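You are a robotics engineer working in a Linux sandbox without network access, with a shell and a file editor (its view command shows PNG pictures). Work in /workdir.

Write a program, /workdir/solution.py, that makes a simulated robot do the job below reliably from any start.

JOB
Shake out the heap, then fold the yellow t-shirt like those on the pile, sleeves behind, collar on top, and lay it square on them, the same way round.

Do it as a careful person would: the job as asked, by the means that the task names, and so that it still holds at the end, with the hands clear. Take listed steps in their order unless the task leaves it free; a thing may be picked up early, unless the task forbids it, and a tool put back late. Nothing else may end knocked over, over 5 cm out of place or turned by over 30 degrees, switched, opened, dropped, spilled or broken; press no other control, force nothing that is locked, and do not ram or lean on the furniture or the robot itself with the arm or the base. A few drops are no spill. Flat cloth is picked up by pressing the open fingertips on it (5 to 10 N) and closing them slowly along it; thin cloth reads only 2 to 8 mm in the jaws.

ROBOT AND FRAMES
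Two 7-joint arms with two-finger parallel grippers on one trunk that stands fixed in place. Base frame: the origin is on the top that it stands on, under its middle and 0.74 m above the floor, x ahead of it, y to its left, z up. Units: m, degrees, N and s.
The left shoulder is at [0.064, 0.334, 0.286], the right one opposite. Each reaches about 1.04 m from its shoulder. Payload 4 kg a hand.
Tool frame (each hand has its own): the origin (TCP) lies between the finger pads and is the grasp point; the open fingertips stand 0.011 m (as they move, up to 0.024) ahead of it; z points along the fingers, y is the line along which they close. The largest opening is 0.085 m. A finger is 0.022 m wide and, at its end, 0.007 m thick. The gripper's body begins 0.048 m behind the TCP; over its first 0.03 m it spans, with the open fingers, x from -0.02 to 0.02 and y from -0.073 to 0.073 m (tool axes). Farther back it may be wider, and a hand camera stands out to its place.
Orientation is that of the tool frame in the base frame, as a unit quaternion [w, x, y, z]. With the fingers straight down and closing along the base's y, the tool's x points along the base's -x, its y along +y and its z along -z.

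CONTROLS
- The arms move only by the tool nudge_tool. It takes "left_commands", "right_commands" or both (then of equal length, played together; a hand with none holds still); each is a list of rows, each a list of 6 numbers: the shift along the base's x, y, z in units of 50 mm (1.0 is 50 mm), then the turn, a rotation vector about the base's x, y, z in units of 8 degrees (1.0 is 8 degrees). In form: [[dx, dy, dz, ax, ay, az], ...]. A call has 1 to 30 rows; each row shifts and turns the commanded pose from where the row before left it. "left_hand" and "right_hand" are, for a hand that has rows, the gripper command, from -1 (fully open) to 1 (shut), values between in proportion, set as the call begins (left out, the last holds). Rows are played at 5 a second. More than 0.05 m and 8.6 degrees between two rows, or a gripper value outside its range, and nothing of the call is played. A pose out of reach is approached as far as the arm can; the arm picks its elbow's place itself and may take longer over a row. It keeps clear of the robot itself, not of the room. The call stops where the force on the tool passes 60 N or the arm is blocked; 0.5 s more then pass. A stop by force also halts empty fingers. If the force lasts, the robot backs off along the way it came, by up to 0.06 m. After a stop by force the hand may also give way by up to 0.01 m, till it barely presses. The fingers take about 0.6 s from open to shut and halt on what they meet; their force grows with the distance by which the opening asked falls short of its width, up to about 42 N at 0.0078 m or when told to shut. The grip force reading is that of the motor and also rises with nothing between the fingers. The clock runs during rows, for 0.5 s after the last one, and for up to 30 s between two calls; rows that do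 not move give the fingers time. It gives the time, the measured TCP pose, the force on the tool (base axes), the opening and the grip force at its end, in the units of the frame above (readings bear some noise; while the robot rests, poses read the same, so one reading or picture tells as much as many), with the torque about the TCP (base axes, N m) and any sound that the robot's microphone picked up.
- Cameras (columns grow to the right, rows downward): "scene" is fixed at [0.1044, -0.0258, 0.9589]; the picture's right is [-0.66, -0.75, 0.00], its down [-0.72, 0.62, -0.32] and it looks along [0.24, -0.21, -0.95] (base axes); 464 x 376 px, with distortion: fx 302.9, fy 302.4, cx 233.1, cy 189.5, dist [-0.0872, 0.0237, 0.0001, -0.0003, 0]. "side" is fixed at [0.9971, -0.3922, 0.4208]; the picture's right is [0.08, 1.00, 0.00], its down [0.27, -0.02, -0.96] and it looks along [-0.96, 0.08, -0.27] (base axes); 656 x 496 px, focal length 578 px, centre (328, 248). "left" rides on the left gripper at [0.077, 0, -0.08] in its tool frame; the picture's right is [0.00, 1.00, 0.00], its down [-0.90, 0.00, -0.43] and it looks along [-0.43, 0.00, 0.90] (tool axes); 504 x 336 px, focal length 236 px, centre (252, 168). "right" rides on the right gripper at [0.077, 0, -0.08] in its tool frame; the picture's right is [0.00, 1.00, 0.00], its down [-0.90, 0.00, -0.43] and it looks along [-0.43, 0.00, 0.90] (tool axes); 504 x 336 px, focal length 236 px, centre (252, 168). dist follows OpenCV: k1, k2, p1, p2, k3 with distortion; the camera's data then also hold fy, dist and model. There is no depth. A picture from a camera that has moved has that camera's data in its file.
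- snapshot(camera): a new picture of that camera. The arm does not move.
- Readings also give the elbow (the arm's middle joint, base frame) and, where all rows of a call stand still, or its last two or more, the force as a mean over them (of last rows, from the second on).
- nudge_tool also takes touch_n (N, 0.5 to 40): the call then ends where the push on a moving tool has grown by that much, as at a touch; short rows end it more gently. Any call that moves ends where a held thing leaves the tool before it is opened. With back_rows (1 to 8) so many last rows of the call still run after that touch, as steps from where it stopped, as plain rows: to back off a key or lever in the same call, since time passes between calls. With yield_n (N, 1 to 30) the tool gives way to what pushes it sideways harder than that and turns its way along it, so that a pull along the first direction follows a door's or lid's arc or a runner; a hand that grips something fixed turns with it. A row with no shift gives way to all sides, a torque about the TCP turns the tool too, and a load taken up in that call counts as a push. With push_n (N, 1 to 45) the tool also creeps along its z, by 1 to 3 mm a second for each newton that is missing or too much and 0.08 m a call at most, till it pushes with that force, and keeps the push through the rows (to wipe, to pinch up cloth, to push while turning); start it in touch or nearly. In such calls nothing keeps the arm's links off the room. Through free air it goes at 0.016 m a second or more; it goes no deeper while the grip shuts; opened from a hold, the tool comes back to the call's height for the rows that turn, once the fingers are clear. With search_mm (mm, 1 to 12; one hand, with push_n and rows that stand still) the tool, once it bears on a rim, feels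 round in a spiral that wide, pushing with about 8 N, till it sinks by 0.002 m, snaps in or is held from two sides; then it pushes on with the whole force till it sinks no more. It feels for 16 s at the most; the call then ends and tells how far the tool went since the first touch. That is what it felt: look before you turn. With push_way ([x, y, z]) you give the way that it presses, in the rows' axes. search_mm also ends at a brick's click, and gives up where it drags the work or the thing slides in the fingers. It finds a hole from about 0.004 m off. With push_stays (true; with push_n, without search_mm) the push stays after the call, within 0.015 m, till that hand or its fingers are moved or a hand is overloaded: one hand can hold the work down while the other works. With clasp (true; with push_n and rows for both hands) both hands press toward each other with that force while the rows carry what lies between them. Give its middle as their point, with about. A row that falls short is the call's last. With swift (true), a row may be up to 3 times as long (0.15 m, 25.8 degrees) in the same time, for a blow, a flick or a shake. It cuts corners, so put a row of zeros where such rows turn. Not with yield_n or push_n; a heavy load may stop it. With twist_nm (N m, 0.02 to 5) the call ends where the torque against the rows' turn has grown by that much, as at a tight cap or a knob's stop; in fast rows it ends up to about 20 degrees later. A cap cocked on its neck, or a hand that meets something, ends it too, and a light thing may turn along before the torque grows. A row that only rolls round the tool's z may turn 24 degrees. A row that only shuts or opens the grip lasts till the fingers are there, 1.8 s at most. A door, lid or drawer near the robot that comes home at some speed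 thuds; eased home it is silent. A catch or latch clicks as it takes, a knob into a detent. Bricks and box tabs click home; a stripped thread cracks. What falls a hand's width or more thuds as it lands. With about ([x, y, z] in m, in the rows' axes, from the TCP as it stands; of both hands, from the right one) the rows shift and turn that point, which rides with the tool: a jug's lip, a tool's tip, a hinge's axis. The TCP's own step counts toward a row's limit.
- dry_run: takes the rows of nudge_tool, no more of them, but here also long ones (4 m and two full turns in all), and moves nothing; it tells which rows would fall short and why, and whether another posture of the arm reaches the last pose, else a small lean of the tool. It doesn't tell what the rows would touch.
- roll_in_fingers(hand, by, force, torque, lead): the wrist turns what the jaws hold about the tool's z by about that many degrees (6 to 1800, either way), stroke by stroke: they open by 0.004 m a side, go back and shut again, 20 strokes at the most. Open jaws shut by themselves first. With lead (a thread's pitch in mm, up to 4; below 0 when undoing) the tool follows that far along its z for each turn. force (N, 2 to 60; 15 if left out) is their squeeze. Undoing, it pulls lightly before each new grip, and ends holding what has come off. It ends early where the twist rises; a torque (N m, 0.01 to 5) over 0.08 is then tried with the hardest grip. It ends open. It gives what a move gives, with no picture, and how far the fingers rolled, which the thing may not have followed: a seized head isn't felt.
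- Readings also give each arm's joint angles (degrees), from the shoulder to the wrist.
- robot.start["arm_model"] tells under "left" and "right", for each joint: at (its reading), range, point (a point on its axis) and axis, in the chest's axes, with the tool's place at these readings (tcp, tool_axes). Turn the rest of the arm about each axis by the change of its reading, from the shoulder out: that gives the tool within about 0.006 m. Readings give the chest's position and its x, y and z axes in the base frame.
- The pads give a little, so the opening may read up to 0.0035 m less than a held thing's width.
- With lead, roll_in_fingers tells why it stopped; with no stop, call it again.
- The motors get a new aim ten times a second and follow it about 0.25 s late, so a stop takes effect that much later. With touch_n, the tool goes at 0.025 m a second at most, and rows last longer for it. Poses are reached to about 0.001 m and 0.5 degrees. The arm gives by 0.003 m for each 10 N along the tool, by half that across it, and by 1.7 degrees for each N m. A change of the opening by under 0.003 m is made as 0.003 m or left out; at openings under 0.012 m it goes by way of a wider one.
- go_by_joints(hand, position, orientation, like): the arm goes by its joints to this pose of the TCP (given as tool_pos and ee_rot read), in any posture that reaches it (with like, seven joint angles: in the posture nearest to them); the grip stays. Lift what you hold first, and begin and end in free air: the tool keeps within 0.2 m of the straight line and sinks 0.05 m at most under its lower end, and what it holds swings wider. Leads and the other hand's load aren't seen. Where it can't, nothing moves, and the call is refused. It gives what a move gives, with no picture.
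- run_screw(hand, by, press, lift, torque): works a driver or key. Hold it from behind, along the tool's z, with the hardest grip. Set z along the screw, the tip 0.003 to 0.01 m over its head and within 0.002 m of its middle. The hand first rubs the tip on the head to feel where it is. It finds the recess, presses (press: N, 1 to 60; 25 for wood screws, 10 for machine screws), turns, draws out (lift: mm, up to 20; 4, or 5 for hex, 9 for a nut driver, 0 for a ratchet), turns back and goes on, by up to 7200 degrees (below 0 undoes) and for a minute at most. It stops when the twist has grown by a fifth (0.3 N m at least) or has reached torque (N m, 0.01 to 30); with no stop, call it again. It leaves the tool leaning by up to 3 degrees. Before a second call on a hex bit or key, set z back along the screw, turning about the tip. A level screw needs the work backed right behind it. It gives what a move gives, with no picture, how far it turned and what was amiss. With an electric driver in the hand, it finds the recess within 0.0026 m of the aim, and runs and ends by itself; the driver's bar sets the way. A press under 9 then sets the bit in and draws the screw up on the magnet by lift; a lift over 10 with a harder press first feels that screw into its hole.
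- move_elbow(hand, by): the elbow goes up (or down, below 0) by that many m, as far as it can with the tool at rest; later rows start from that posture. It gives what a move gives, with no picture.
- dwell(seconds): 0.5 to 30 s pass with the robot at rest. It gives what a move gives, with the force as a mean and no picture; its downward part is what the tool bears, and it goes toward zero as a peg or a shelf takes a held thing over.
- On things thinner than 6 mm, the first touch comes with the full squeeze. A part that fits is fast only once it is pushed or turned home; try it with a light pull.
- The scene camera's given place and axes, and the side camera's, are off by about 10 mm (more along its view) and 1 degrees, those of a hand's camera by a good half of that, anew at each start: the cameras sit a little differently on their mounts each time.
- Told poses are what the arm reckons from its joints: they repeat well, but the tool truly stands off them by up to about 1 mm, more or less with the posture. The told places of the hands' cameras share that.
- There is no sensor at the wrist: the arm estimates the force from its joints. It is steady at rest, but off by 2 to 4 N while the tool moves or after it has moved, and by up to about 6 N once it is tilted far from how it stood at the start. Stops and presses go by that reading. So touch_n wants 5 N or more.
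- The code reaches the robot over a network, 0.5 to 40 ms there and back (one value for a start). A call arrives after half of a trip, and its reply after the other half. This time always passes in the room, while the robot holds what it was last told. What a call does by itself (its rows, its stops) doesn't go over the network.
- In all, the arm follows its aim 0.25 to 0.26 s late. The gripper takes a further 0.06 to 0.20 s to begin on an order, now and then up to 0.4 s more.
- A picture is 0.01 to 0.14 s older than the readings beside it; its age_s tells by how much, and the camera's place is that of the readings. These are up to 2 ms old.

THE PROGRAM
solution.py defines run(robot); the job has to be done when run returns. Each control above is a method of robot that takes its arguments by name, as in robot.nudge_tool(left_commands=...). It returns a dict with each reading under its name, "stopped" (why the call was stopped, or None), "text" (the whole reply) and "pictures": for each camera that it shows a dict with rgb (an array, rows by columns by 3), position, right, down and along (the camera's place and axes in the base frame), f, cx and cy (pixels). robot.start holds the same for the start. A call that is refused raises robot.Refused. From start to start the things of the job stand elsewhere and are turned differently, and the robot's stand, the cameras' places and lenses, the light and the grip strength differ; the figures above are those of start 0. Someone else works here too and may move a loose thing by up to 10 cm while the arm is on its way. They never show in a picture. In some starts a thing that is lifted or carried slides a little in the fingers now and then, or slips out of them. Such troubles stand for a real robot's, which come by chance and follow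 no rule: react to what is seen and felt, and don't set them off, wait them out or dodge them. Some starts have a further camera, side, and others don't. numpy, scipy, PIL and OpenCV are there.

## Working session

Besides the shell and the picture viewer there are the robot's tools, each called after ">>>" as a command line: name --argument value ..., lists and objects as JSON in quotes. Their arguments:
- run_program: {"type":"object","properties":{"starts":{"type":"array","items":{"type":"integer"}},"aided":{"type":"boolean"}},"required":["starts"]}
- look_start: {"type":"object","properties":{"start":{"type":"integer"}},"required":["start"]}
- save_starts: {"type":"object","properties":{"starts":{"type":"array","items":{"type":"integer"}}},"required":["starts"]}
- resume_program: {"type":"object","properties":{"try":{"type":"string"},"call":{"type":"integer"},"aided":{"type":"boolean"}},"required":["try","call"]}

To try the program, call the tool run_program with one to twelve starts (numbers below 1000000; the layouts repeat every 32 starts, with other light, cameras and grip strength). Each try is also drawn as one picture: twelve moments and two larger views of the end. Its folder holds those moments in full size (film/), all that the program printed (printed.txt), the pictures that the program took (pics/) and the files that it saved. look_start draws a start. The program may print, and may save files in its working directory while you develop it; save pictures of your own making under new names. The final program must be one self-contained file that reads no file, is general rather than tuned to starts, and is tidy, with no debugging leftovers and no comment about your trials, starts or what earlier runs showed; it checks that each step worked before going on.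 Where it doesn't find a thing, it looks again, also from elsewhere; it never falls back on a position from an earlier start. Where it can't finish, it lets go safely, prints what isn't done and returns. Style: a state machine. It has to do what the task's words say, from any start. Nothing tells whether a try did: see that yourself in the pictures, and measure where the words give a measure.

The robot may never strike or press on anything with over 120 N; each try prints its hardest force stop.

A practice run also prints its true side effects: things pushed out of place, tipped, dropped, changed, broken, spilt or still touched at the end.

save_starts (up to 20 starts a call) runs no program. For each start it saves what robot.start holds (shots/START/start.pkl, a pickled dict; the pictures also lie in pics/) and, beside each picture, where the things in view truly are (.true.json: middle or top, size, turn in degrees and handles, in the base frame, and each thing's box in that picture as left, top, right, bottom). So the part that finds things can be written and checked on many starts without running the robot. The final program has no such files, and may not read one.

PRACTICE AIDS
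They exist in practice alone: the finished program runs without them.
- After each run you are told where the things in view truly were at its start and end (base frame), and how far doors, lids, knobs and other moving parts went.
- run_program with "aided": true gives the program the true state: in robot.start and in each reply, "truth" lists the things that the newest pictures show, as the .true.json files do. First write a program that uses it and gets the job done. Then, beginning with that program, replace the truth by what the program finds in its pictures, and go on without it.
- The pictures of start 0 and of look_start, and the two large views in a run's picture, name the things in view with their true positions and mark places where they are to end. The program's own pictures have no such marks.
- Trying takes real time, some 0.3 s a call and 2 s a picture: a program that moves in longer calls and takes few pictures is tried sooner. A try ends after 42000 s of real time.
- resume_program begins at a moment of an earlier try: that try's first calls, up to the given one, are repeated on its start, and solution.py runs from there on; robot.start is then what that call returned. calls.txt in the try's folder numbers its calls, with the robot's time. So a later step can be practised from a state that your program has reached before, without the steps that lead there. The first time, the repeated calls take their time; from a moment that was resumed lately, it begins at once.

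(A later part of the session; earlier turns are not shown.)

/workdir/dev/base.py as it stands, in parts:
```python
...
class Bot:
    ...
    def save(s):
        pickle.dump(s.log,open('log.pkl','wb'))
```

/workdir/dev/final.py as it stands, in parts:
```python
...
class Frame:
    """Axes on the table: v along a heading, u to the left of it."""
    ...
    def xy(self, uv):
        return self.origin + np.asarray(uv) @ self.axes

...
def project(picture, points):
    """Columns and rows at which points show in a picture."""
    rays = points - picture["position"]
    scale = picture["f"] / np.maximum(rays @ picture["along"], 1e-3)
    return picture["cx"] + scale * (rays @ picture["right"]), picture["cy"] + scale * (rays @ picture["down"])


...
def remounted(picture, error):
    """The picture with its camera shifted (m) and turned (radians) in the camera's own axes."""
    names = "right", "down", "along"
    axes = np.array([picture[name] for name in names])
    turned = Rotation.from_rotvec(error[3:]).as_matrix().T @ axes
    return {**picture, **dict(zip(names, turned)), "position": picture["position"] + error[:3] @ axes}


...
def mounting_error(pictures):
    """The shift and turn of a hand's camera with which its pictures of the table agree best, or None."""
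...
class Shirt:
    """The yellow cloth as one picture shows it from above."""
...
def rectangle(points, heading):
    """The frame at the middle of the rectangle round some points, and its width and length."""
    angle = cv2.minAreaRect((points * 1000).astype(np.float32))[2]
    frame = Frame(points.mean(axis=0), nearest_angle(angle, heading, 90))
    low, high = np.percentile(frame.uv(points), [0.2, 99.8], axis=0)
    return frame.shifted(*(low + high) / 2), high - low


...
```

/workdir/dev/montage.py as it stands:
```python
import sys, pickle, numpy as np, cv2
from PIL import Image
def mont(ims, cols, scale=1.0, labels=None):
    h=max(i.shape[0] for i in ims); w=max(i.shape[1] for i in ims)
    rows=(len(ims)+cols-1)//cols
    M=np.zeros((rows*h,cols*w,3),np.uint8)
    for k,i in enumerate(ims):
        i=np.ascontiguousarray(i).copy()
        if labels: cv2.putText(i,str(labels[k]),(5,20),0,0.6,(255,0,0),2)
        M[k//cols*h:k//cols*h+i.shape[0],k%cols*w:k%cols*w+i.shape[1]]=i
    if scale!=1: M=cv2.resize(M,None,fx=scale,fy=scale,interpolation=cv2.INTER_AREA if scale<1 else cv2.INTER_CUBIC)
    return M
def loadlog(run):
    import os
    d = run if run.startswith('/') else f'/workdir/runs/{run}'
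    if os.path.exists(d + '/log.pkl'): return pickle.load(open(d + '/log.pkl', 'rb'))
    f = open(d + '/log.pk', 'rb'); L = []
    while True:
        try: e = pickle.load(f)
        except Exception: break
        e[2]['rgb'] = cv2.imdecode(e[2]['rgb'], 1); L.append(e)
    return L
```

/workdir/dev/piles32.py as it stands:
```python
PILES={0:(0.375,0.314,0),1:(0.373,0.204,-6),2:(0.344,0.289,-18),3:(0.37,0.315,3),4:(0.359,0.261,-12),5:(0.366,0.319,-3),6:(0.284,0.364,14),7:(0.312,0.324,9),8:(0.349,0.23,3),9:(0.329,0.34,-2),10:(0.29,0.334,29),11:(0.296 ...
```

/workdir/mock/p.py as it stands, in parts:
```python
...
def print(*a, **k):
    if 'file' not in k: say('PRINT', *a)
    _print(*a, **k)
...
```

>>> run_program --starts '[128,129,131,133,138,139,141,142,147,151,155,156]'

```text
start 128: the program ran to its end; ended at 591 s after 376 calls; force stops 0; side effects: none; picture: runs/029_start128/film.png
truly, at the start (base frame, m): yellow t-shirt middle [0.324, -0.142, 0.035], its own corners (two of the hem, then the upper outer ends) [[0.243, -0.138, 0.002], [0.319, -0.119, 0.001], [0.341, -0.24, 0.001], [0.263, -0.069, 0.003]], the middle of its top edge [0.415, -0.195, 0.002], 17% lying open; blue plug middle [0.345, -0.614, 0.006], turned 90.0 degrees; red plug middle [0.307, -0.626, 0.006], turned 90.0 degrees; yellow plug middle [0.269, -0.614, 0.006], turned 90.0 degrees; brown plug middle [0.231, -0.626, 0.006], turned 90.0 degrees; green plug middle [0.193, -0.602, 0.006], turned 90.0 degrees
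truly, at the end (base frame, m): yellow t-shirt middle [0.383, 0.309, 0.058], its own corners (two of the hem, then the upper outer ends) [[0.304, 0.287, 0.043], [0.304, 0.404, 0.043], [0.37, 0.363, 0.06], [0.35, 0.246, 0.062]], the middle of its top edge [0.27, 0.325, 0.043], 27% lying open; folded blue t-shirt middle [0.375, 0.314, 0.031], turned 90.0 degrees; folded green t-shirt middle [0.367, 0.311, 0.01], turned 87.0 degrees
LAND: a hand did not get where it was sent.
TAKE_TIPS: a hand did not get where it was sent.
The shirt lies folded on the pile.

start 129: the program ran to its end; ended at 1520 s after 977 calls; force stops 0; side effects: tw tee is still touched; picture: runs/029_start129/film.png
truly, at the start (base frame, m): yellow t-shirt middle [0.325, -0.164, 0.037], its own corners (two of the hem, then the upper outer ends) [[0.337, -0.232, 0.002], [0.307, -0.187, 0.002], [0.315, -0.054, 0.001], [0.388, -0.178, 0.005]], the middle of its top edge [0.332, -0.13, 0.058], 16% lying open; blue plug middle [0.345, -0.614, 0.006], turned 90.0 degrees; red plug middle [0.307, -0.626, 0.006], turned 90.0 degrees; yellow plug middle [0.269, -0.614, 0.006], turned 90.0 degrees; brown plug middle [0.231, -0.626, 0.006], turned 90.0 degrees; green plug middle [0.193, -0.602, 0.006], turned 90.0 degrees; folded blue t-shirt middle [0.373, 0.204, 0.031], turned 84.0 degrees
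truly, at the end (base frame, m): yellow t-shirt middle [0.359, 0.029, 0.259], its own corners (two of the hem, then the upper outer ends) [[0.353, 0.057, 0.001], [0.368, 0.068, 0.054], [0.295, 0.002, 0.38], [0.297, -0.015, 0.171]], the middle of its top edge [0.347, -0.022, 0.456], 9% lying open
INSPECT: the front with the collar is not on top.
LAY_OUT: the laid shirt shows no known outline.
DRAPE: a hand did not get where it was sent.
TAKE_HEM: a hand did not get where it was sent.
INSPECT: its edges are off those of the pile.
TAKE_HEM: a hand did not get where it was sent.
TAKE_HEM: a hand did not get where it was sent.
TAKE_HEM: a hand did not get where it was sent.
TAKE_HEM: a hand did not get where it was sent.
While letting go: a hand did not get where it was sent.
While letting go: a move was stopped (stopped in row 3 (right hand): the held thing left the tool; the commanded pose is now the measured one).
Not done: the shirt is not neatly folded on the pile; the time is up (LAND).

start 131: the program ran to its end; ended at 252 s after 150 calls; force stops 0; side effects: none; picture: runs/029_start131/film.png
truly, at the start (base frame, m): yellow t-shirt middle [0.305, -0.14, 0.037], its own corners (two of the hem, then the upper outer ends) [[0.293, -0.072, 0.002], [0.323, -0.117, 0.002], [0.315, -0.25, 0.001], [0.242, -0.126, 0.005]], the middle of its top edge [0.298, -0.174, 0.058], 16% lying open; blue plug middle [0.345, -0.614, 0.006], turned 90.0 degrees; red plug middle [0.307, -0.626, 0.006], turned 90.0 degrees; yellow plug middle [0.269, -0.614, 0.006], turned 90.0 degrees
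truly, at the end (base frame, m): yellow t-shirt middle [0.374, 0.314, 0.057], its own corners (two of the hem, then the upper outer ends) [[0.299, 0.28, 0.043], [0.274, 0.372, 0.043], [0.366, 0.322, 0.046], [0.396, 0.204, 0.043]], the middle of its top edge [0.264, 0.3, 0.043], 27% lying open; folded blue t-shirt middle [0.37, 0.315, 0.031], turned 93.0 degrees; folded green t-shirt middle [0.36, 0.308, 0.01], turned 90.0 degrees
The shirt lies folded on the pile.

start 133: the program ran to its end; ended at 738 s after 456 calls; force stops 0; side effects: none; picture: runs/029_start133/film.png
truly, at the start (base frame, m): yellow t-shirt middle [0.305, -0.14, 0.037], its own corners (two of the hem, then the upper outer ends) [[0.293, -0.072, 0.002], [0.323, -0.117, 0.002], [0.315, -0.25, 0.001], [0.242, -0.126, 0.005]], the middle of its top edge [0.298, -0.174, 0.058], 16% lying open; blue plug middle [0.345, -0.614, 0.006], turned 90.0 degrees; red plug middle [0.307, -0.626, 0.006], turned 90.0 degrees; yellow plug middle [0.269, -0.614, 0.006], turned 90.0 degrees; brown plug middle [0.231, -0.626, 0.006], turned 90.0 degrees; green plug middle [0.193, -0.602, 0.006], turned 90.0 degrees
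truly, at the end (base frame, m): yellow t-shirt middle [0.372, 0.319, 0.056], its own corners (two of the hem, then the upper outer ends) [[0.275, 0.299, 0.043], [0.276, 0.376, 0.043], [0.381, 0.339, 0.048], [0.353, 0.286, 0.06]], the middle of its top edge [0.253, 0.324, 0.044], 28% lying open; folded blue t-shirt middle [0.366, 0.319, 0.031], turned 87.0 degrees; folded green t-shirt middle [0.357, 0.318, 0.01], turned 84.0 degrees
INSPECT: its edges are off those of the pile.
LAY_OUT: the laid shirt shows no known outline.
TAKE_HEM: a hand did not get where it was sent.
The shirt lies folded on the pile.

start 138: the program ran to its end; ended at 264 s after 164 calls; force stops 0; side effects: none; picture: runs/029_start138/film.png
truly, at the start (base frame, m): yellow t-shirt middle [0.306, -0.162, 0.035], its own corners (two of the hem, then the upper outer ends) [[0.387, -0.167, 0.002], [0.311, -0.185, 0.001], [0.289, -0.064, 0.001], [0.367, -0.235, 0.003]], the middle of its top edge [0.215, -0.109, 0.002], 17% lying open; blue plug middle [0.345, -0.614, 0.006], turned 90.0 degrees; red plug middle [0.307, -0.626, 0.006], turned 90.0 degrees; yellow plug middle [0.269, -0.614, 0.006], turned 90.0 degrees; brown plug middle [0.231, -0.626, 0.006], turned 90.0 degrees; green plug middle [0.193, -0.602, 0.006], turned 90.0 degrees
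truly, at the end (base frame, m): yellow t-shirt middle [0.295, 0.332, 0.058], its own corners (two of the hem, then the upper outer ends) [[0.245, 0.228, 0.043], [0.209, 0.33, 0.043], [0.232, 0.384, 0.057], [0.347, 0.264, 0.051]], the middle of its top edge [0.196, 0.281, 0.044], 27% lying open; folded blue t-shirt middle [0.29, 0.334, 0.031], turned 119.0 degrees; folded green t-shirt middle [0.284, 0.326, 0.01], turned 116.0 degrees
The shirt lies folded on the pile.

start 139: the program ran to its end; ended at 268 s after 166 calls; force stops 0; side effects: none; picture: runs/029_start139/film.png
truly, at the start (base frame, m): yellow t-shirt middle [0.324, -0.142, 0.035], its own corners (two of the hem, then the upper outer ends) [[0.243, -0.137, 0.002], [0.319, -0.119, 0.001], [0.341, -0.24, 0.001], [0.263, -0.069, 0.003]], the middle of its top edge [0.415, -0.195, 0.002], 17% lying open; blue plug middle [0.345, -0.614, 0.006], turned 90.0 degrees; red plug middle [0.307, -0.626, 0.006], turned 90.0 degrees; yellow plug middle [0.269, -0.614, 0.006], turned 90.0 degrees; brown plug middle [0.231, -0.626, 0.006], turned 90.0 degrees; green plug middle [0.193, -0.602, 0.006], turned 90.0 degrees; folded blue t-shirt middle [0.296, 0.205, 0.031], turned 97.0 degrees
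truly, at the end (base frame, m): yellow t-shirt middle [0.301, 0.201, 0.057], its own corners (two of the hem, then the upper outer ends) [[0.232, 0.167, 0.043], [0.221, 0.24, 0.043], [0.306, 0.227, 0.051], [0.316, 0.1, 0.042]], the middle of its top edge [0.187, 0.187, 0.043], 27% lying open; folded blue t-shirt middle [0.296, 0.205, 0.031], turned 97.0 degrees; folded green t-shirt middle [0.284, 0.195, 0.01], turned 95.0 degrees
The shirt lies folded on the pile.

start 141: the program ran to its end; ended at 307 s after 198 calls; force stops 0; side effects: none; picture: runs/029_start141/film.png
truly, at the start (base frame, m): yellow t-shirt middle [0.325, -0.164, 0.037], its own corners (two of the hem, then the upper outer ends) [[0.337, -0.232, 0.002], [0.307, -0.187, 0.002], [0.315, -0.054, 0.001], [0.388, -0.178, 0.005]], the middle of its top edge [0.332, -0.13, 0.058], 16% lying open; blue plug middle [0.345, -0.614, 0.006], turned 90.0 degrees; red plug middle [0.307, -0.626, 0.006], turned 90.0 degrees; yellow plug middle [0.269, -0.614, 0.006], turned 90.0 degrees; brown plug middle [0.231, -0.626, 0.006], turned 90.0 degrees; green plug middle [0.193, -0.602, 0.006], turned 90.0 degrees
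truly, at the end (base frame, m): yellow t-shirt middle [0.33, 0.297, 0.058], its own corners (two of the hem, then the upper outer ends) [[0.26, 0.27, 0.043], [0.249, 0.342, 0.042], [0.346, 0.309, 0.058], [0.31, 0.226, 0.055]], the middle of its top edge [0.215, 0.301, 0.043], 26% lying open; folded blue t-shirt middle [0.325, 0.294, 0.031], turned 91.0 degrees; folded green t-shirt middle [0.316, 0.29, 0.01], turned 89.0 degrees
The shirt lies folded on the pile.

start 142: the program ran to its end; ended at 296 s after 176 calls; force stops 0; side effects: none; picture: runs/029_start142/film.png
truly, at the start (base frame, m): yellow t-shirt middle [0.324, -0.142, 0.035], its own corners (two of the hem, then the upper outer ends) [[0.243, -0.138, 0.002], [0.319, -0.119, 0.001], [0.341, -0.24, 0.001], [0.263, -0.069, 0.003]], the middle of its top edge [0.415, -0.195, 0.002], 17% lying open; blue plug middle [0.345, -0.614, 0.006], turned 90.0 degrees; red plug middle [0.307, -0.626, 0.006], turned 90.0 degrees; yellow plug middle [0.269, -0.614, 0.006], turned 90.0 degrees; brown plug middle [0.231, -0.626, 0.006], turned 90.0 degrees; green plug middle [0.193, -0.602, 0.006], turned 90.0 degrees
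truly, at the end (base frame, m): yellow t-shirt middle [0.336, 0.308, 0.056], its own corners (two of the hem, then the upper outer ends) [[0.248, 0.307, 0.043], [0.267, 0.366, 0.044], [0.324, 0.388, 0.058], [0.304, 0.27, 0.05]], the middle of its top edge [0.219, 0.344, 0.043], 28% lying open; folded blue t-shirt middle [0.332, 0.31, 0.031], turned 70.0 degrees; folded green t-shirt middle [0.322, 0.308, 0.01], turned 67.0 degrees
FOLD_HALF: a move was stopped (stopped in row 1 (left hand): the arm was blocked (arm near the other arm); the commanded pose is now the measured one).
RECOVER: a hand did not get where it was sent.
The shirt lies folded on the pile.

start 147: the program ran to its end; ended at 266 s after 161 calls; force stops 0; side effects: none; picture: runs/029_start147/film.png
truly, at the start (base frame, m): yellow t-shirt middle [0.305, -0.14, 0.037], its own corners (two of the hem, then the upper outer ends) [[0.293, -0.072, 0.002], [0.323, -0.117, 0.002], [0.315, -0.25, 0.001], [0.242, -0.126, 0.005]], the middle of its top edge [0.298, -0.174, 0.058], 16% lying open; blue plug middle [0.345, -0.614, 0.006], turned 90.0 degrees; red plug middle [0.307, -0.626, 0.006], turned 90.0 degrees; yellow plug middle [0.269, -0.614, 0.006], turned 90.0 degrees; brown plug middle [0.231, -0.626, 0.006], turned 90.0 degrees; green plug middle [0.193, -0.602, 0.006], turned 90.0 degrees
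truly, at the end (base frame, m): yellow t-shirt middle [0.322, 0.211, 0.056], its own corners (two of the hem, then the upper outer ends) [[0.221, 0.202, 0.043], [0.237, 0.302, 0.045], [0.306, 0.263, 0.051], [0.304, 0.17, 0.065]], the middle of its top edge [0.203, 0.239, 0.043], 30% lying open; folded blue t-shirt middle [0.307, 0.212, 0.031], turned 80.0 degrees; folded green t-shirt middle [0.297, 0.216, 0.01], turned 77.0 degrees
The shirt lies folded on the pile.

start 151: the program ran to its end; ended at 327 s after 181 calls; force stops 0; side effects: none; picture: runs/029_start151/film.png
truly, at the start (base frame, m): yellow t-shirt middle [0.324, -0.142, 0.035], its own corners (two of the hem, then the upper outer ends) [[0.243, -0.138, 0.002], [0.319, -0.119, 0.001], [0.341, -0.24, 0.001], [0.263, -0.069, 0.003]], the middle of its top edge [0.415, -0.195, 0.002], 17% lying open; blue plug middle [0.345, -0.614, 0.006], turned 90.0 degrees; red plug middle [0.307, -0.626, 0.006], turned 90.0 degrees; yellow plug middle [0.269, -0.614, 0.006], turned 90.0 degrees
truly, at the end (base frame, m): yellow t-shirt middle [0.275, 0.374, 0.056], its own corners (two of the hem, then the upper outer ends) [[0.196, 0.322, 0.043], [0.172, 0.438, 0.043], [0.264, 0.404, 0.046], [0.25, 0.315, 0.057]], the middle of its top edge [0.158, 0.358, 0.043], 28% lying open; folded blue t-shirt middle [0.275, 0.369, 0.031], turned 97.0 degrees; folded green t-shirt middle [0.263, 0.359, 0.01], turned 94.0 degrees
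The shirt lies folded on the pile.

start 155: the program ran to its end; ended at 256 s after 149 calls; force stops 0; side effects: none; picture: runs/029_start155/film.png
truly, at the start (base frame, m): yellow t-shirt middle [0.306, -0.162, 0.035], its own corners (two of the hem, then the upper outer ends) [[0.387, -0.167, 0.002], [0.311, -0.185, 0.001], [0.289, -0.064, 0.001], [0.367, -0.235, 0.003]], the middle of its top edge [0.215, -0.109, 0.002], 17% lying open; blue plug middle [0.345, -0.614, 0.006], turned 90.0 degrees; red plug middle [0.307, -0.626, 0.006], turned 90.0 degrees; yellow plug middle [0.269, -0.614, 0.006], turned 90.0 degrees; brown plug middle [0.231, -0.626, 0.006], turned 90.0 degrees; green plug middle [0.193, -0.602, 0.006], turned 90.0 degrees
truly, at the end (base frame, m): yellow t-shirt middle [0.297, 0.345, 0.056], its own corners (two of the hem, then the upper outer ends) [[0.216, 0.339, 0.043], [0.217, 0.399, 0.043], [0.287, 0.413, 0.05], [0.251, 0.296, 0.056]], the middle of its top edge [0.181, 0.364, 0.043], 27% lying open; folded blue t-shirt middle [0.29, 0.347, 0.031], turned 85.0 degrees; folded green t-shirt middle [0.281, 0.349, 0.01], turned 82.0 degrees
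The shirt lies folded on the pile.

start 156: the program ran to its end; ended at 251 s after 144 calls; force stops 0; side effects: none; picture: runs/029_start156/film.png
truly, at the start (base frame, m): yellow t-shirt middle [0.305, -0.14, 0.037], its own corners (two of the hem, then the upper outer ends) [[0.293, -0.072, 0.002], [0.323, -0.117, 0.002], [0.315, -0.25, 0.001], [0.242, -0.126, 0.005]], the middle of its top edge [0.298, -0.174, 0.058], 16% lying open; blue plug middle [0.345, -0.614, 0.006], turned 90.0 degrees; red plug middle [0.307, -0.626, 0.006], turned 90.0 degrees; yellow plug middle [0.269, -0.614, 0.006], turned 90.0 degrees; brown plug middle [0.231, -0.626, 0.006], turned 90.0 degrees
truly, at the end (base frame, m): yellow t-shirt middle [0.319, 0.259, 0.055], its own corners (two of the hem, then the upper outer ends) [[0.258, 0.171, 0.046], [0.201, 0.285, 0.043], [0.317, 0.275, 0.046], [0.34, 0.185, 0.052]], the middle of its top edge [0.203, 0.211, 0.043], 30% lying open; folded blue t-shirt middle [0.302, 0.247, 0.031], turned 119.0 degrees; folded green t-shirt middle [0.296, 0.239, 0.01], turned 116.0 degrees
The shirt lies folded on the pile.
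```

```bash
cd /workdir; ls runs/029_start129; ls runs/029_start131/pics | tail -8; cat runs/029_start131/pics/$(ls runs/029_start131/pics | grep -v true | grep json | tail -1) | head -c 600; echo; head -30 runs/029_start129/calls.txt | cut -c1-200
```

```text
calls.txt
film
film.png
pics
printed.txt
solution.py
158_right.json
158_right.png
169_right.json
169_right.png
172_right.json
172_right.png
181_left.json
181_left.png
{"position": [0.4055, 0.3149, 0.4527], "right": [0.0008, -1.0, -0.0046], "down": [-0.968, -0.0019, 0.2511], "along": [-0.2511, 0.0042, -0.9679], "f": 235.8, "cx": 252.0, "cy": 168.0, "age_s": 0.04}
1 0.8 s nudge_tool
2 3.3 s nudge_tool
3 3.4 s snapshot
4 3.4 s snapshot
5 6.1 s nudge_tool
6 6.2 s snapshot
7 6.2 s snapshot
8 9.7 s nudge_tool
9 9.7 s snapshot
10 9.7 s snapshot
11 11.9 s nudge_tool
12 12.0 s snapshot
13 12.0 s snapshot
14 15.3 s nudge_tool
15 17.5 s go_by_joints
16 17.5 s snapshot
17 17.6 s snapshot
18 22.2 s nudge_tool
19 24.0 s nudge_tool
20 24.0 s snapshot
21 25.6 s nudge_tool
22 28.1 s nudge_tool
23 31.4 s nudge_tool
24 34.5 s nudge_tool
25 36.4 s nudge_tool
26 36.5 s snapshot
27 37.6 s dwell
28 37.6 s snapshot
29 38.5 s nudge_tool
30 38.5 s snapshot
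```

```bash
cd /workdir; cat > dev/pics.py <<'EOF'
import sys,os,json,pickle,numpy as np,cv2; sys.path.insert(0,'/workdir/dev')
from PIL import Image
import final as F
def raw(run,name):
    d={k:(np.array(v) if isinstance(v,list) else v) for k,v in json.load(open(f'/workdir/runs/{run}/pics/{name}.json')).items()}
    d['rgb']=np.array(Image.open(f'/workdir/runs/{run}/pics/{name}.png').convert('RGB')); return d
def names(run,cam=('left','right')):
    return sorted([f[:-4] for f in os.listdir(f'/workdir/runs/{run}/pics') if f.endswith('.png') and f[:-4].split('_')[1] in cam and not f.startswith('000')],key=lambda n:int(n.split('_')[0]))
def mounts(run):
    p=f'/workdir/dev/mounts_{run}.pk'
    if not os.path.exists(p): pickle.dump({h:F.mounting_error([raw(run,n) for n in names(run,(h,))[:4]]) for h in F.HANDS},open(p,'wb'))
    return pickle.load(open(p,'rb'))
def load(run,name):
    m=mounts(run)[name.split('_')[1]]; return F.remounted(raw(run,name),np.zeros(6) if m is None else m)
EOF
cat > dev/endp.py <<'EOF'
"""endp.py run[:name,...] : the last left picture in the true pile's frame"""
from pics import *
from montage import mont
from piles32 import PILES
ims=[];lab=[]; ppm=1500; H=0.165
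for run in sys.argv[1:]:
    run,_,sel=run.partition(':')
    for n in (sel.split(',') if sel else names(run,('left',))[-1:]):
        pic=load(run,n); t=PILES[int(run.split('start')[1])%32]; fr=F.Frame(t[:2],t[2]); z=0.05
        u,v=np.meshgrid(np.arange(H,-H,-1/ppm),np.arange(H,-H,-1/ppm)); P=fr.xy(np.dstack([u,v])); c,r=F.project(pic,np.dstack([P,np.full(u.shape,z)]))
        im=cv2.remap(pic['rgb'],c.astype(np.float32),r.astype(np.float32),cv2.INTER_CUBIC)
        for m,col in((0,(255,0,0)),(0.025,(0,255,255)),(-0.025,(0,255,255))):
            a,b=0.1075+m,0.122+m; cv2.rectangle(im,(int((H-a)*ppm),int((H-b)*ppm)),(int((H+a)*ppm),int((H+b)*ppm)),col,1)
        ims.append(im); lab.append(f'{run} {n}')
        uv=fr.uv(F.Shirt(pic,z).points); e=np.percentile(uv,[0.2,99.8],axis=0); rf,size=F.rectangle(F.Shirt(pic,z).points,fr.heading)
        print(run,n,'near,far,right,left',np.round([e[0,1]+.122,e[1,1]-.122,e[0,0]+.1075,e[1,0]-.1075],3),'size',size.round(3),'turn %.1f'%(rf.heading-fr.heading))
Image.fromarray(mont(ims,4,1,lab)).save('/workdir/view/a.png')
EOF
cd dev; python3 endp.py $(ls ../runs | grep ^029 | grep -v 129); python3 -c "
from pics import *
for r in ('029_start129','029_start133','029_start128','029_start142'): print(r,' '.join(n.replace('_left','l').replace('_right','r') for n in names(r)))"
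```

```text
029_start128 422_left near,far,right,left [ 0.007 -0.007 -0.003  0.002] size [0.22 0.23] turn 0.0
029_start131 181_left near,far,right,left [ 0.003 -0.012 -0.015  0.007] size [0.236 0.227] turn 1.4
029_start133 506_left near,far,right,left [ 0.002 -0.004 -0.004  0.003] size [0.222 0.238] turn 0.0
029_start138 195_left near,far,right,left [ 0.005 -0.019 -0.015  0.006] size [0.235 0.221] turn -1.2
029_start139 197_left near,far,right,left [ 0.004 -0.01  -0.013 -0.001] size [0.225 0.23 ] turn 2.3
029_start141 233_left near,far,right,left [ 0.004 -0.008  0.003  0.003] size [0.215 0.232] turn 0.7
029_start142 209_left near,far,right,left [ 0.004 -0.002 -0.005  0.001] size [0.221 0.238] turn -0.6
029_start147 194_left near,far,right,left [ 0.008  0.008 -0.007  0.015] size [0.235 0.243] turn -2.3
029_start151 216_left near,far,right,left [ 0.    -0.008  0.001  0.008] size [0.222 0.236] turn 0.3
029_start155 180_left near,far,right,left [ 0.004 -0.002 -0.005 -0.004] size [0.216 0.237] turn -1.7
029_start156 173_left near,far,right,left [ 0.013  0.013 -0.002  0.005] size [0.222 0.244] turn -1.1
029_start129 003l 004r 007l 008r 010l 011r 014l 015r 019r 020l 024l 032r 034r 036r 038r 047l 049l 051l 053l 061l 063l 065l 067l 075r 077r 079r 082r 084r 086r 088r 100r 103l 104r 116r 119l 120r 135l 136r 147r 159r 172l 173r 184r 187r 191r 193r 198r 200r 211l 216l 217r 220l 222l 230r 232r 234r 236r 238r 245l 247l 249l 251l 258r 260r 262r 264r 266r 268r 270r 279r 288r 290r 292r 294r 300l 302l 305l 307l 309l 311l 313l 322r 324r 333r 338l 339r 358r 360r 362r 364r 366r 373l 375l 377l 379l 381l 383l 385l 394r 398l 399r 409r 414l 415r 426r 429l 437r 439r 441r 443r 445r 447r 454l 456l 458l 460l 462l 464l 466l 472r 474r 476r 478r 488r 491l 492r 502r 505l 506r 519l 520r 522l 523r 532r 535l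 536r 548l 549r 559r 569r 580l 581r 592r 594r 603l 608l 609r 613l 615l 622r 624r 626r 628r 630r 632r 638l 640l 642l 644l 646l 653r 655r 657r 659r 661r 669r 671r 681r 685l 686r 700l 702l 704l 706l 708l 714r 717r 719r 721r 723r 725r 727r 729r 737r 739r 748r 753l 754r 768l 770l 772l 774l 776l 778l 784r 786r 788r 790r 792r 794r 803r 805r 814r 818l 819r 833l 835l 837l 839l 842l 848r 850r 852r 854r 856r 858r 860r 862r 870r 872r 881r 885l 886r 902l 904l 906l 908l 910l 921r 924l 932r 934r 936r 938r 940r 946l 948l 950l 952l 958r 960r 962r 964r 966r 974r 977l 978r 988r 991l 992r 1003l 1004r 1013r 1022r 1034l 1035r
029_start133 003l 004r 007l 008r 010l 011r 013l 014r 021r 022l 026l 033r 036r 038r 040r 048l 050l 052l 054l 056l 064r 066r 068r 071r 073r 075r 077r 088r 091r 103r 106l 107r 122l 123r 135r 148r 161l 162r 173r 175r 180r 182r 186r 189r 193r 195r 205l 210l 211r 214l 223r 225r 227r 229r 231r 233r 240l 242l 244l 246l 248l 254r 257r 259r 261r 263r 265r 267r 273l 276l 278l 280l 282l 292r 301r 303r 305r 307r 313l 315l 317l 320l 322l 324l 326l 328l 337r 339r 349r 354l 355r 367r 370l 378r 380r 382r 384r 386r 388r 394l 396l 398l 400l 402l 404l 406l 409l 418r 421l 422r 432r 435l 436r 449l 450r 461r 472r 484l 485r 495r 497r 506l
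029_start128 003l 004r 007l 008r 010l 011r 014l 015r 020r 021l 025l 033r 035r 037r 039r 047l 049l 051l 053l 061r 063r 065r 067r 069r 072r 074r 076r 087r 090l 091r 103r 106l 107r 122l 123r 135r 148r 161l 162r 186l 188l 190l 192l 199r 201r 203r 205r 207r 209r 211r 213r 225r 238r 242l 250r 252r 254r 256r 258r 260r 267l 269l 271l 273l 275l 277l 283r 285r 287r 289r 291r 294r 296r 298r 304l 306l 308l 310l 312l 314l 325r 327r 337r 340l 341r 352l 353r 363r 375r 387l 388r 399r 401r 405r 407r 411r 413r 422l
029_start142 003l 004r 007l 008r 010l 011r 013l 014r 021r 022l 026l 034r 036r 038r 040r 049l 051l 053l 055l 063r 065r 067r 069r 071r 074r 084r 088l 089r 101r 105l 106r 120l 121r 133r 146r 159l 160r 172l 173r 185r 187r 207l 209l
```

View /workdir/view/a.png

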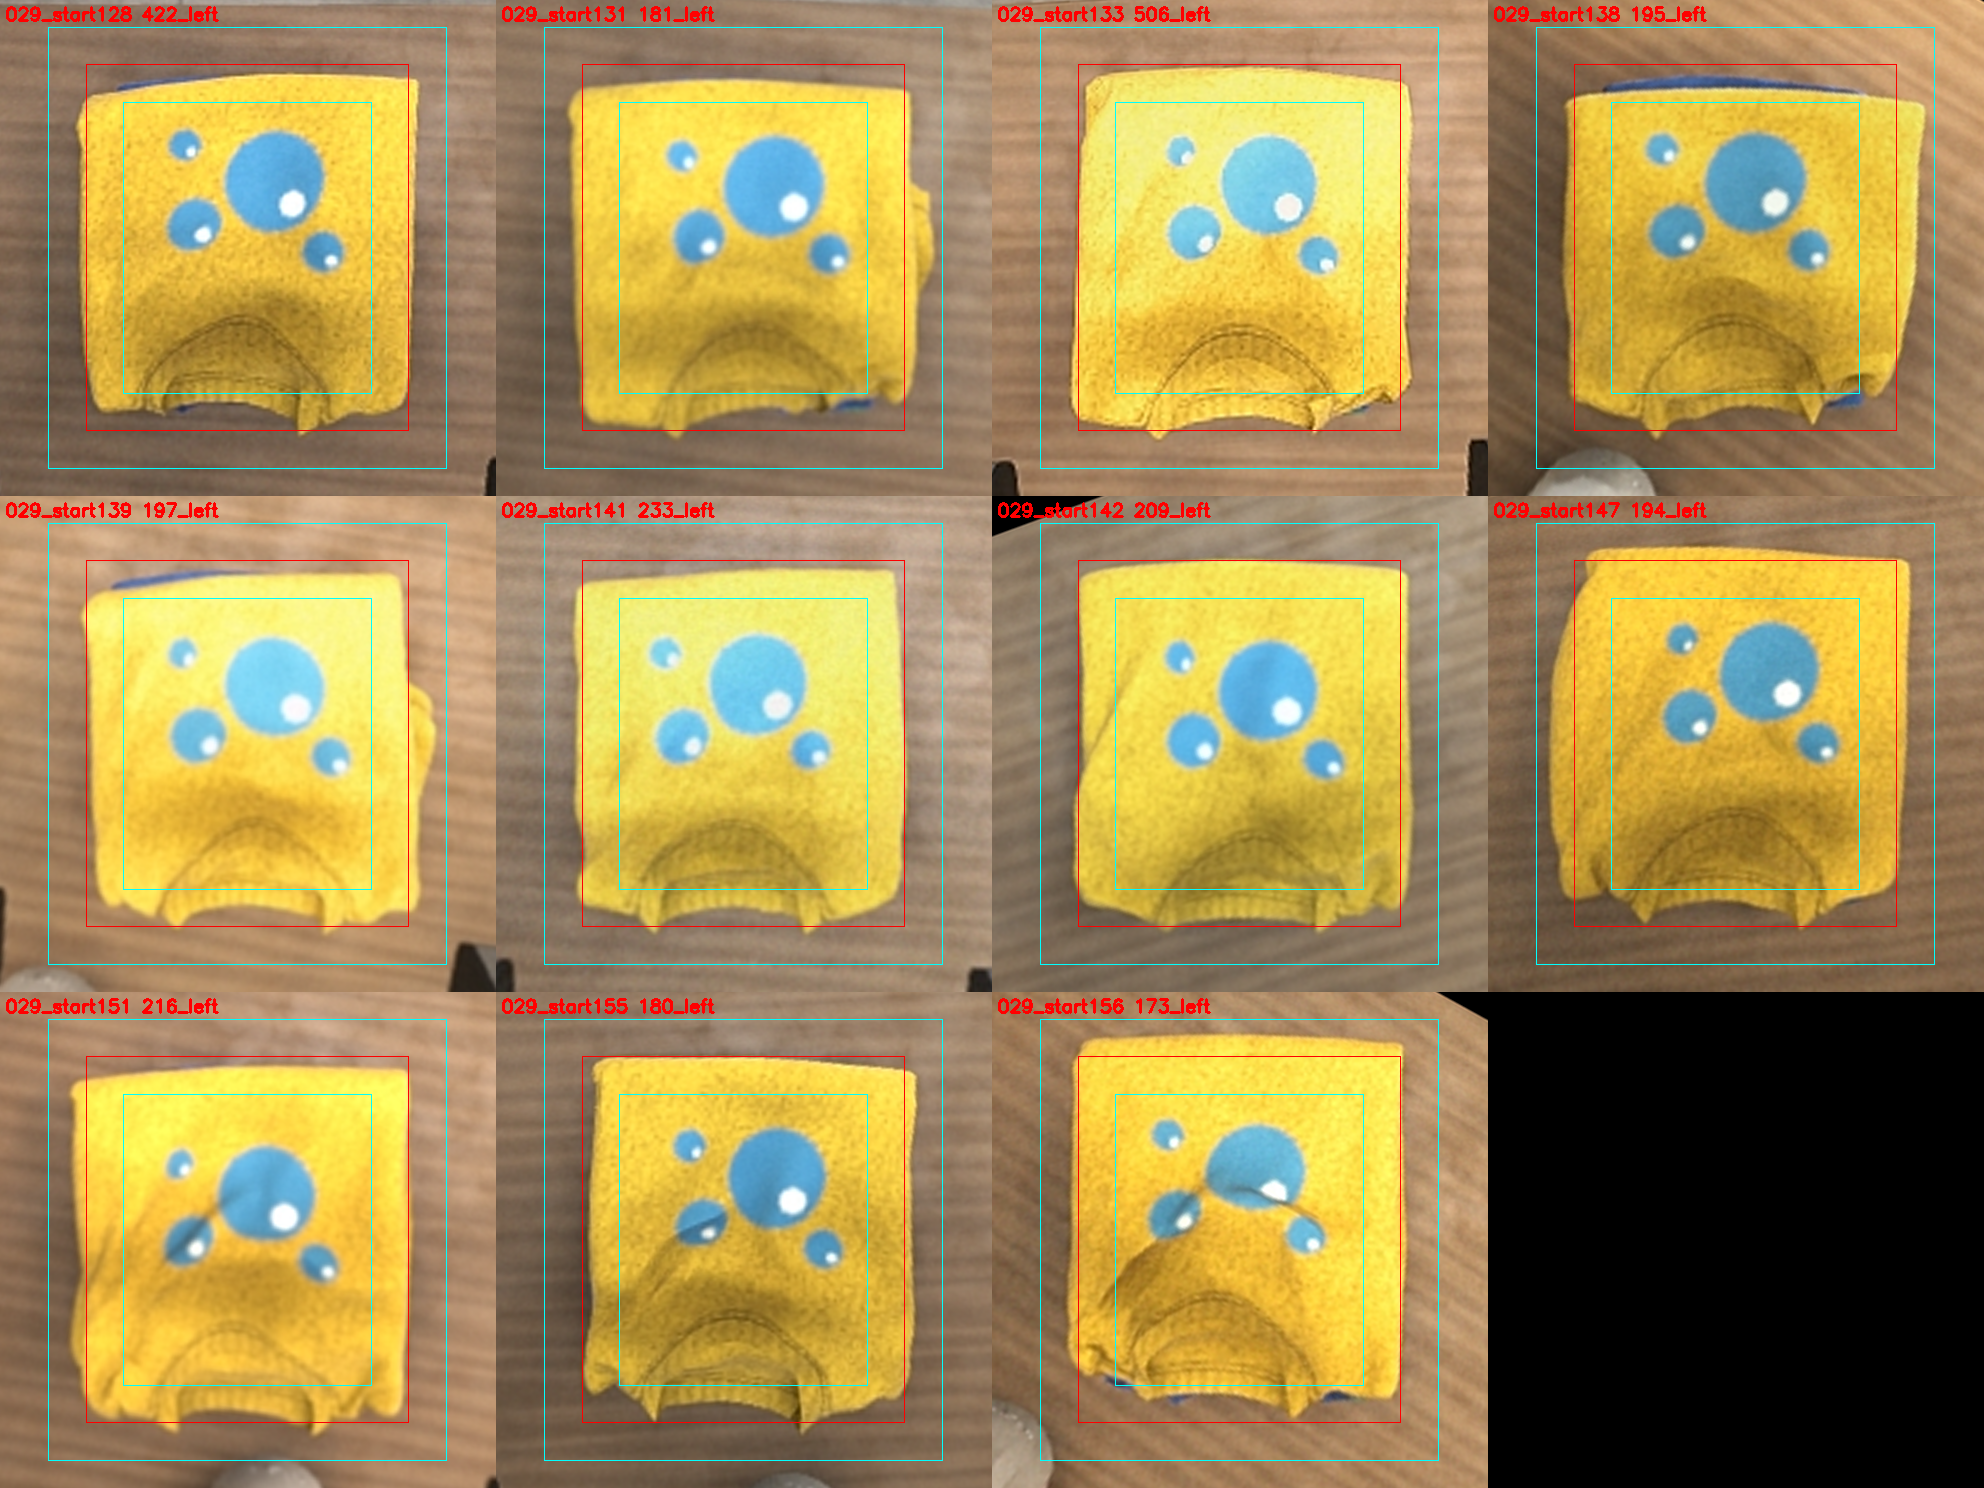

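```bash
cd /workdir/dev; cat > pv.py <<'EOF'
"""pv.py cols run:n,n,... : raw pictures"""
from pics import *
from montage import mont
ims=[];lab=[]
for a in sys.argv[2:]:
    run,_,sel=a.partition(':')
    for n in sel.split(','):
        n=n[:-1].zfill(3)+{'l':'_left','r':'_right'}[n[-1]]; ims.append(raw(run,n)['rgb']); lab.append(f'{run[-3:]} {n}')
Image.fromarray(mont(ims,int(sys.argv[1]),1,lab)).save('/workdir/view/a.png')
EOF
python3 pv.py 4 029_start129:135l,136r,147r,159r,173r,187r,193r,200r,211l,549r,559r,569r,581r,592r,594r,603l 029_start133:162r,175r,182r,189r,195r,205l 029_start128:162r,186l
```

```text
(no output)
```

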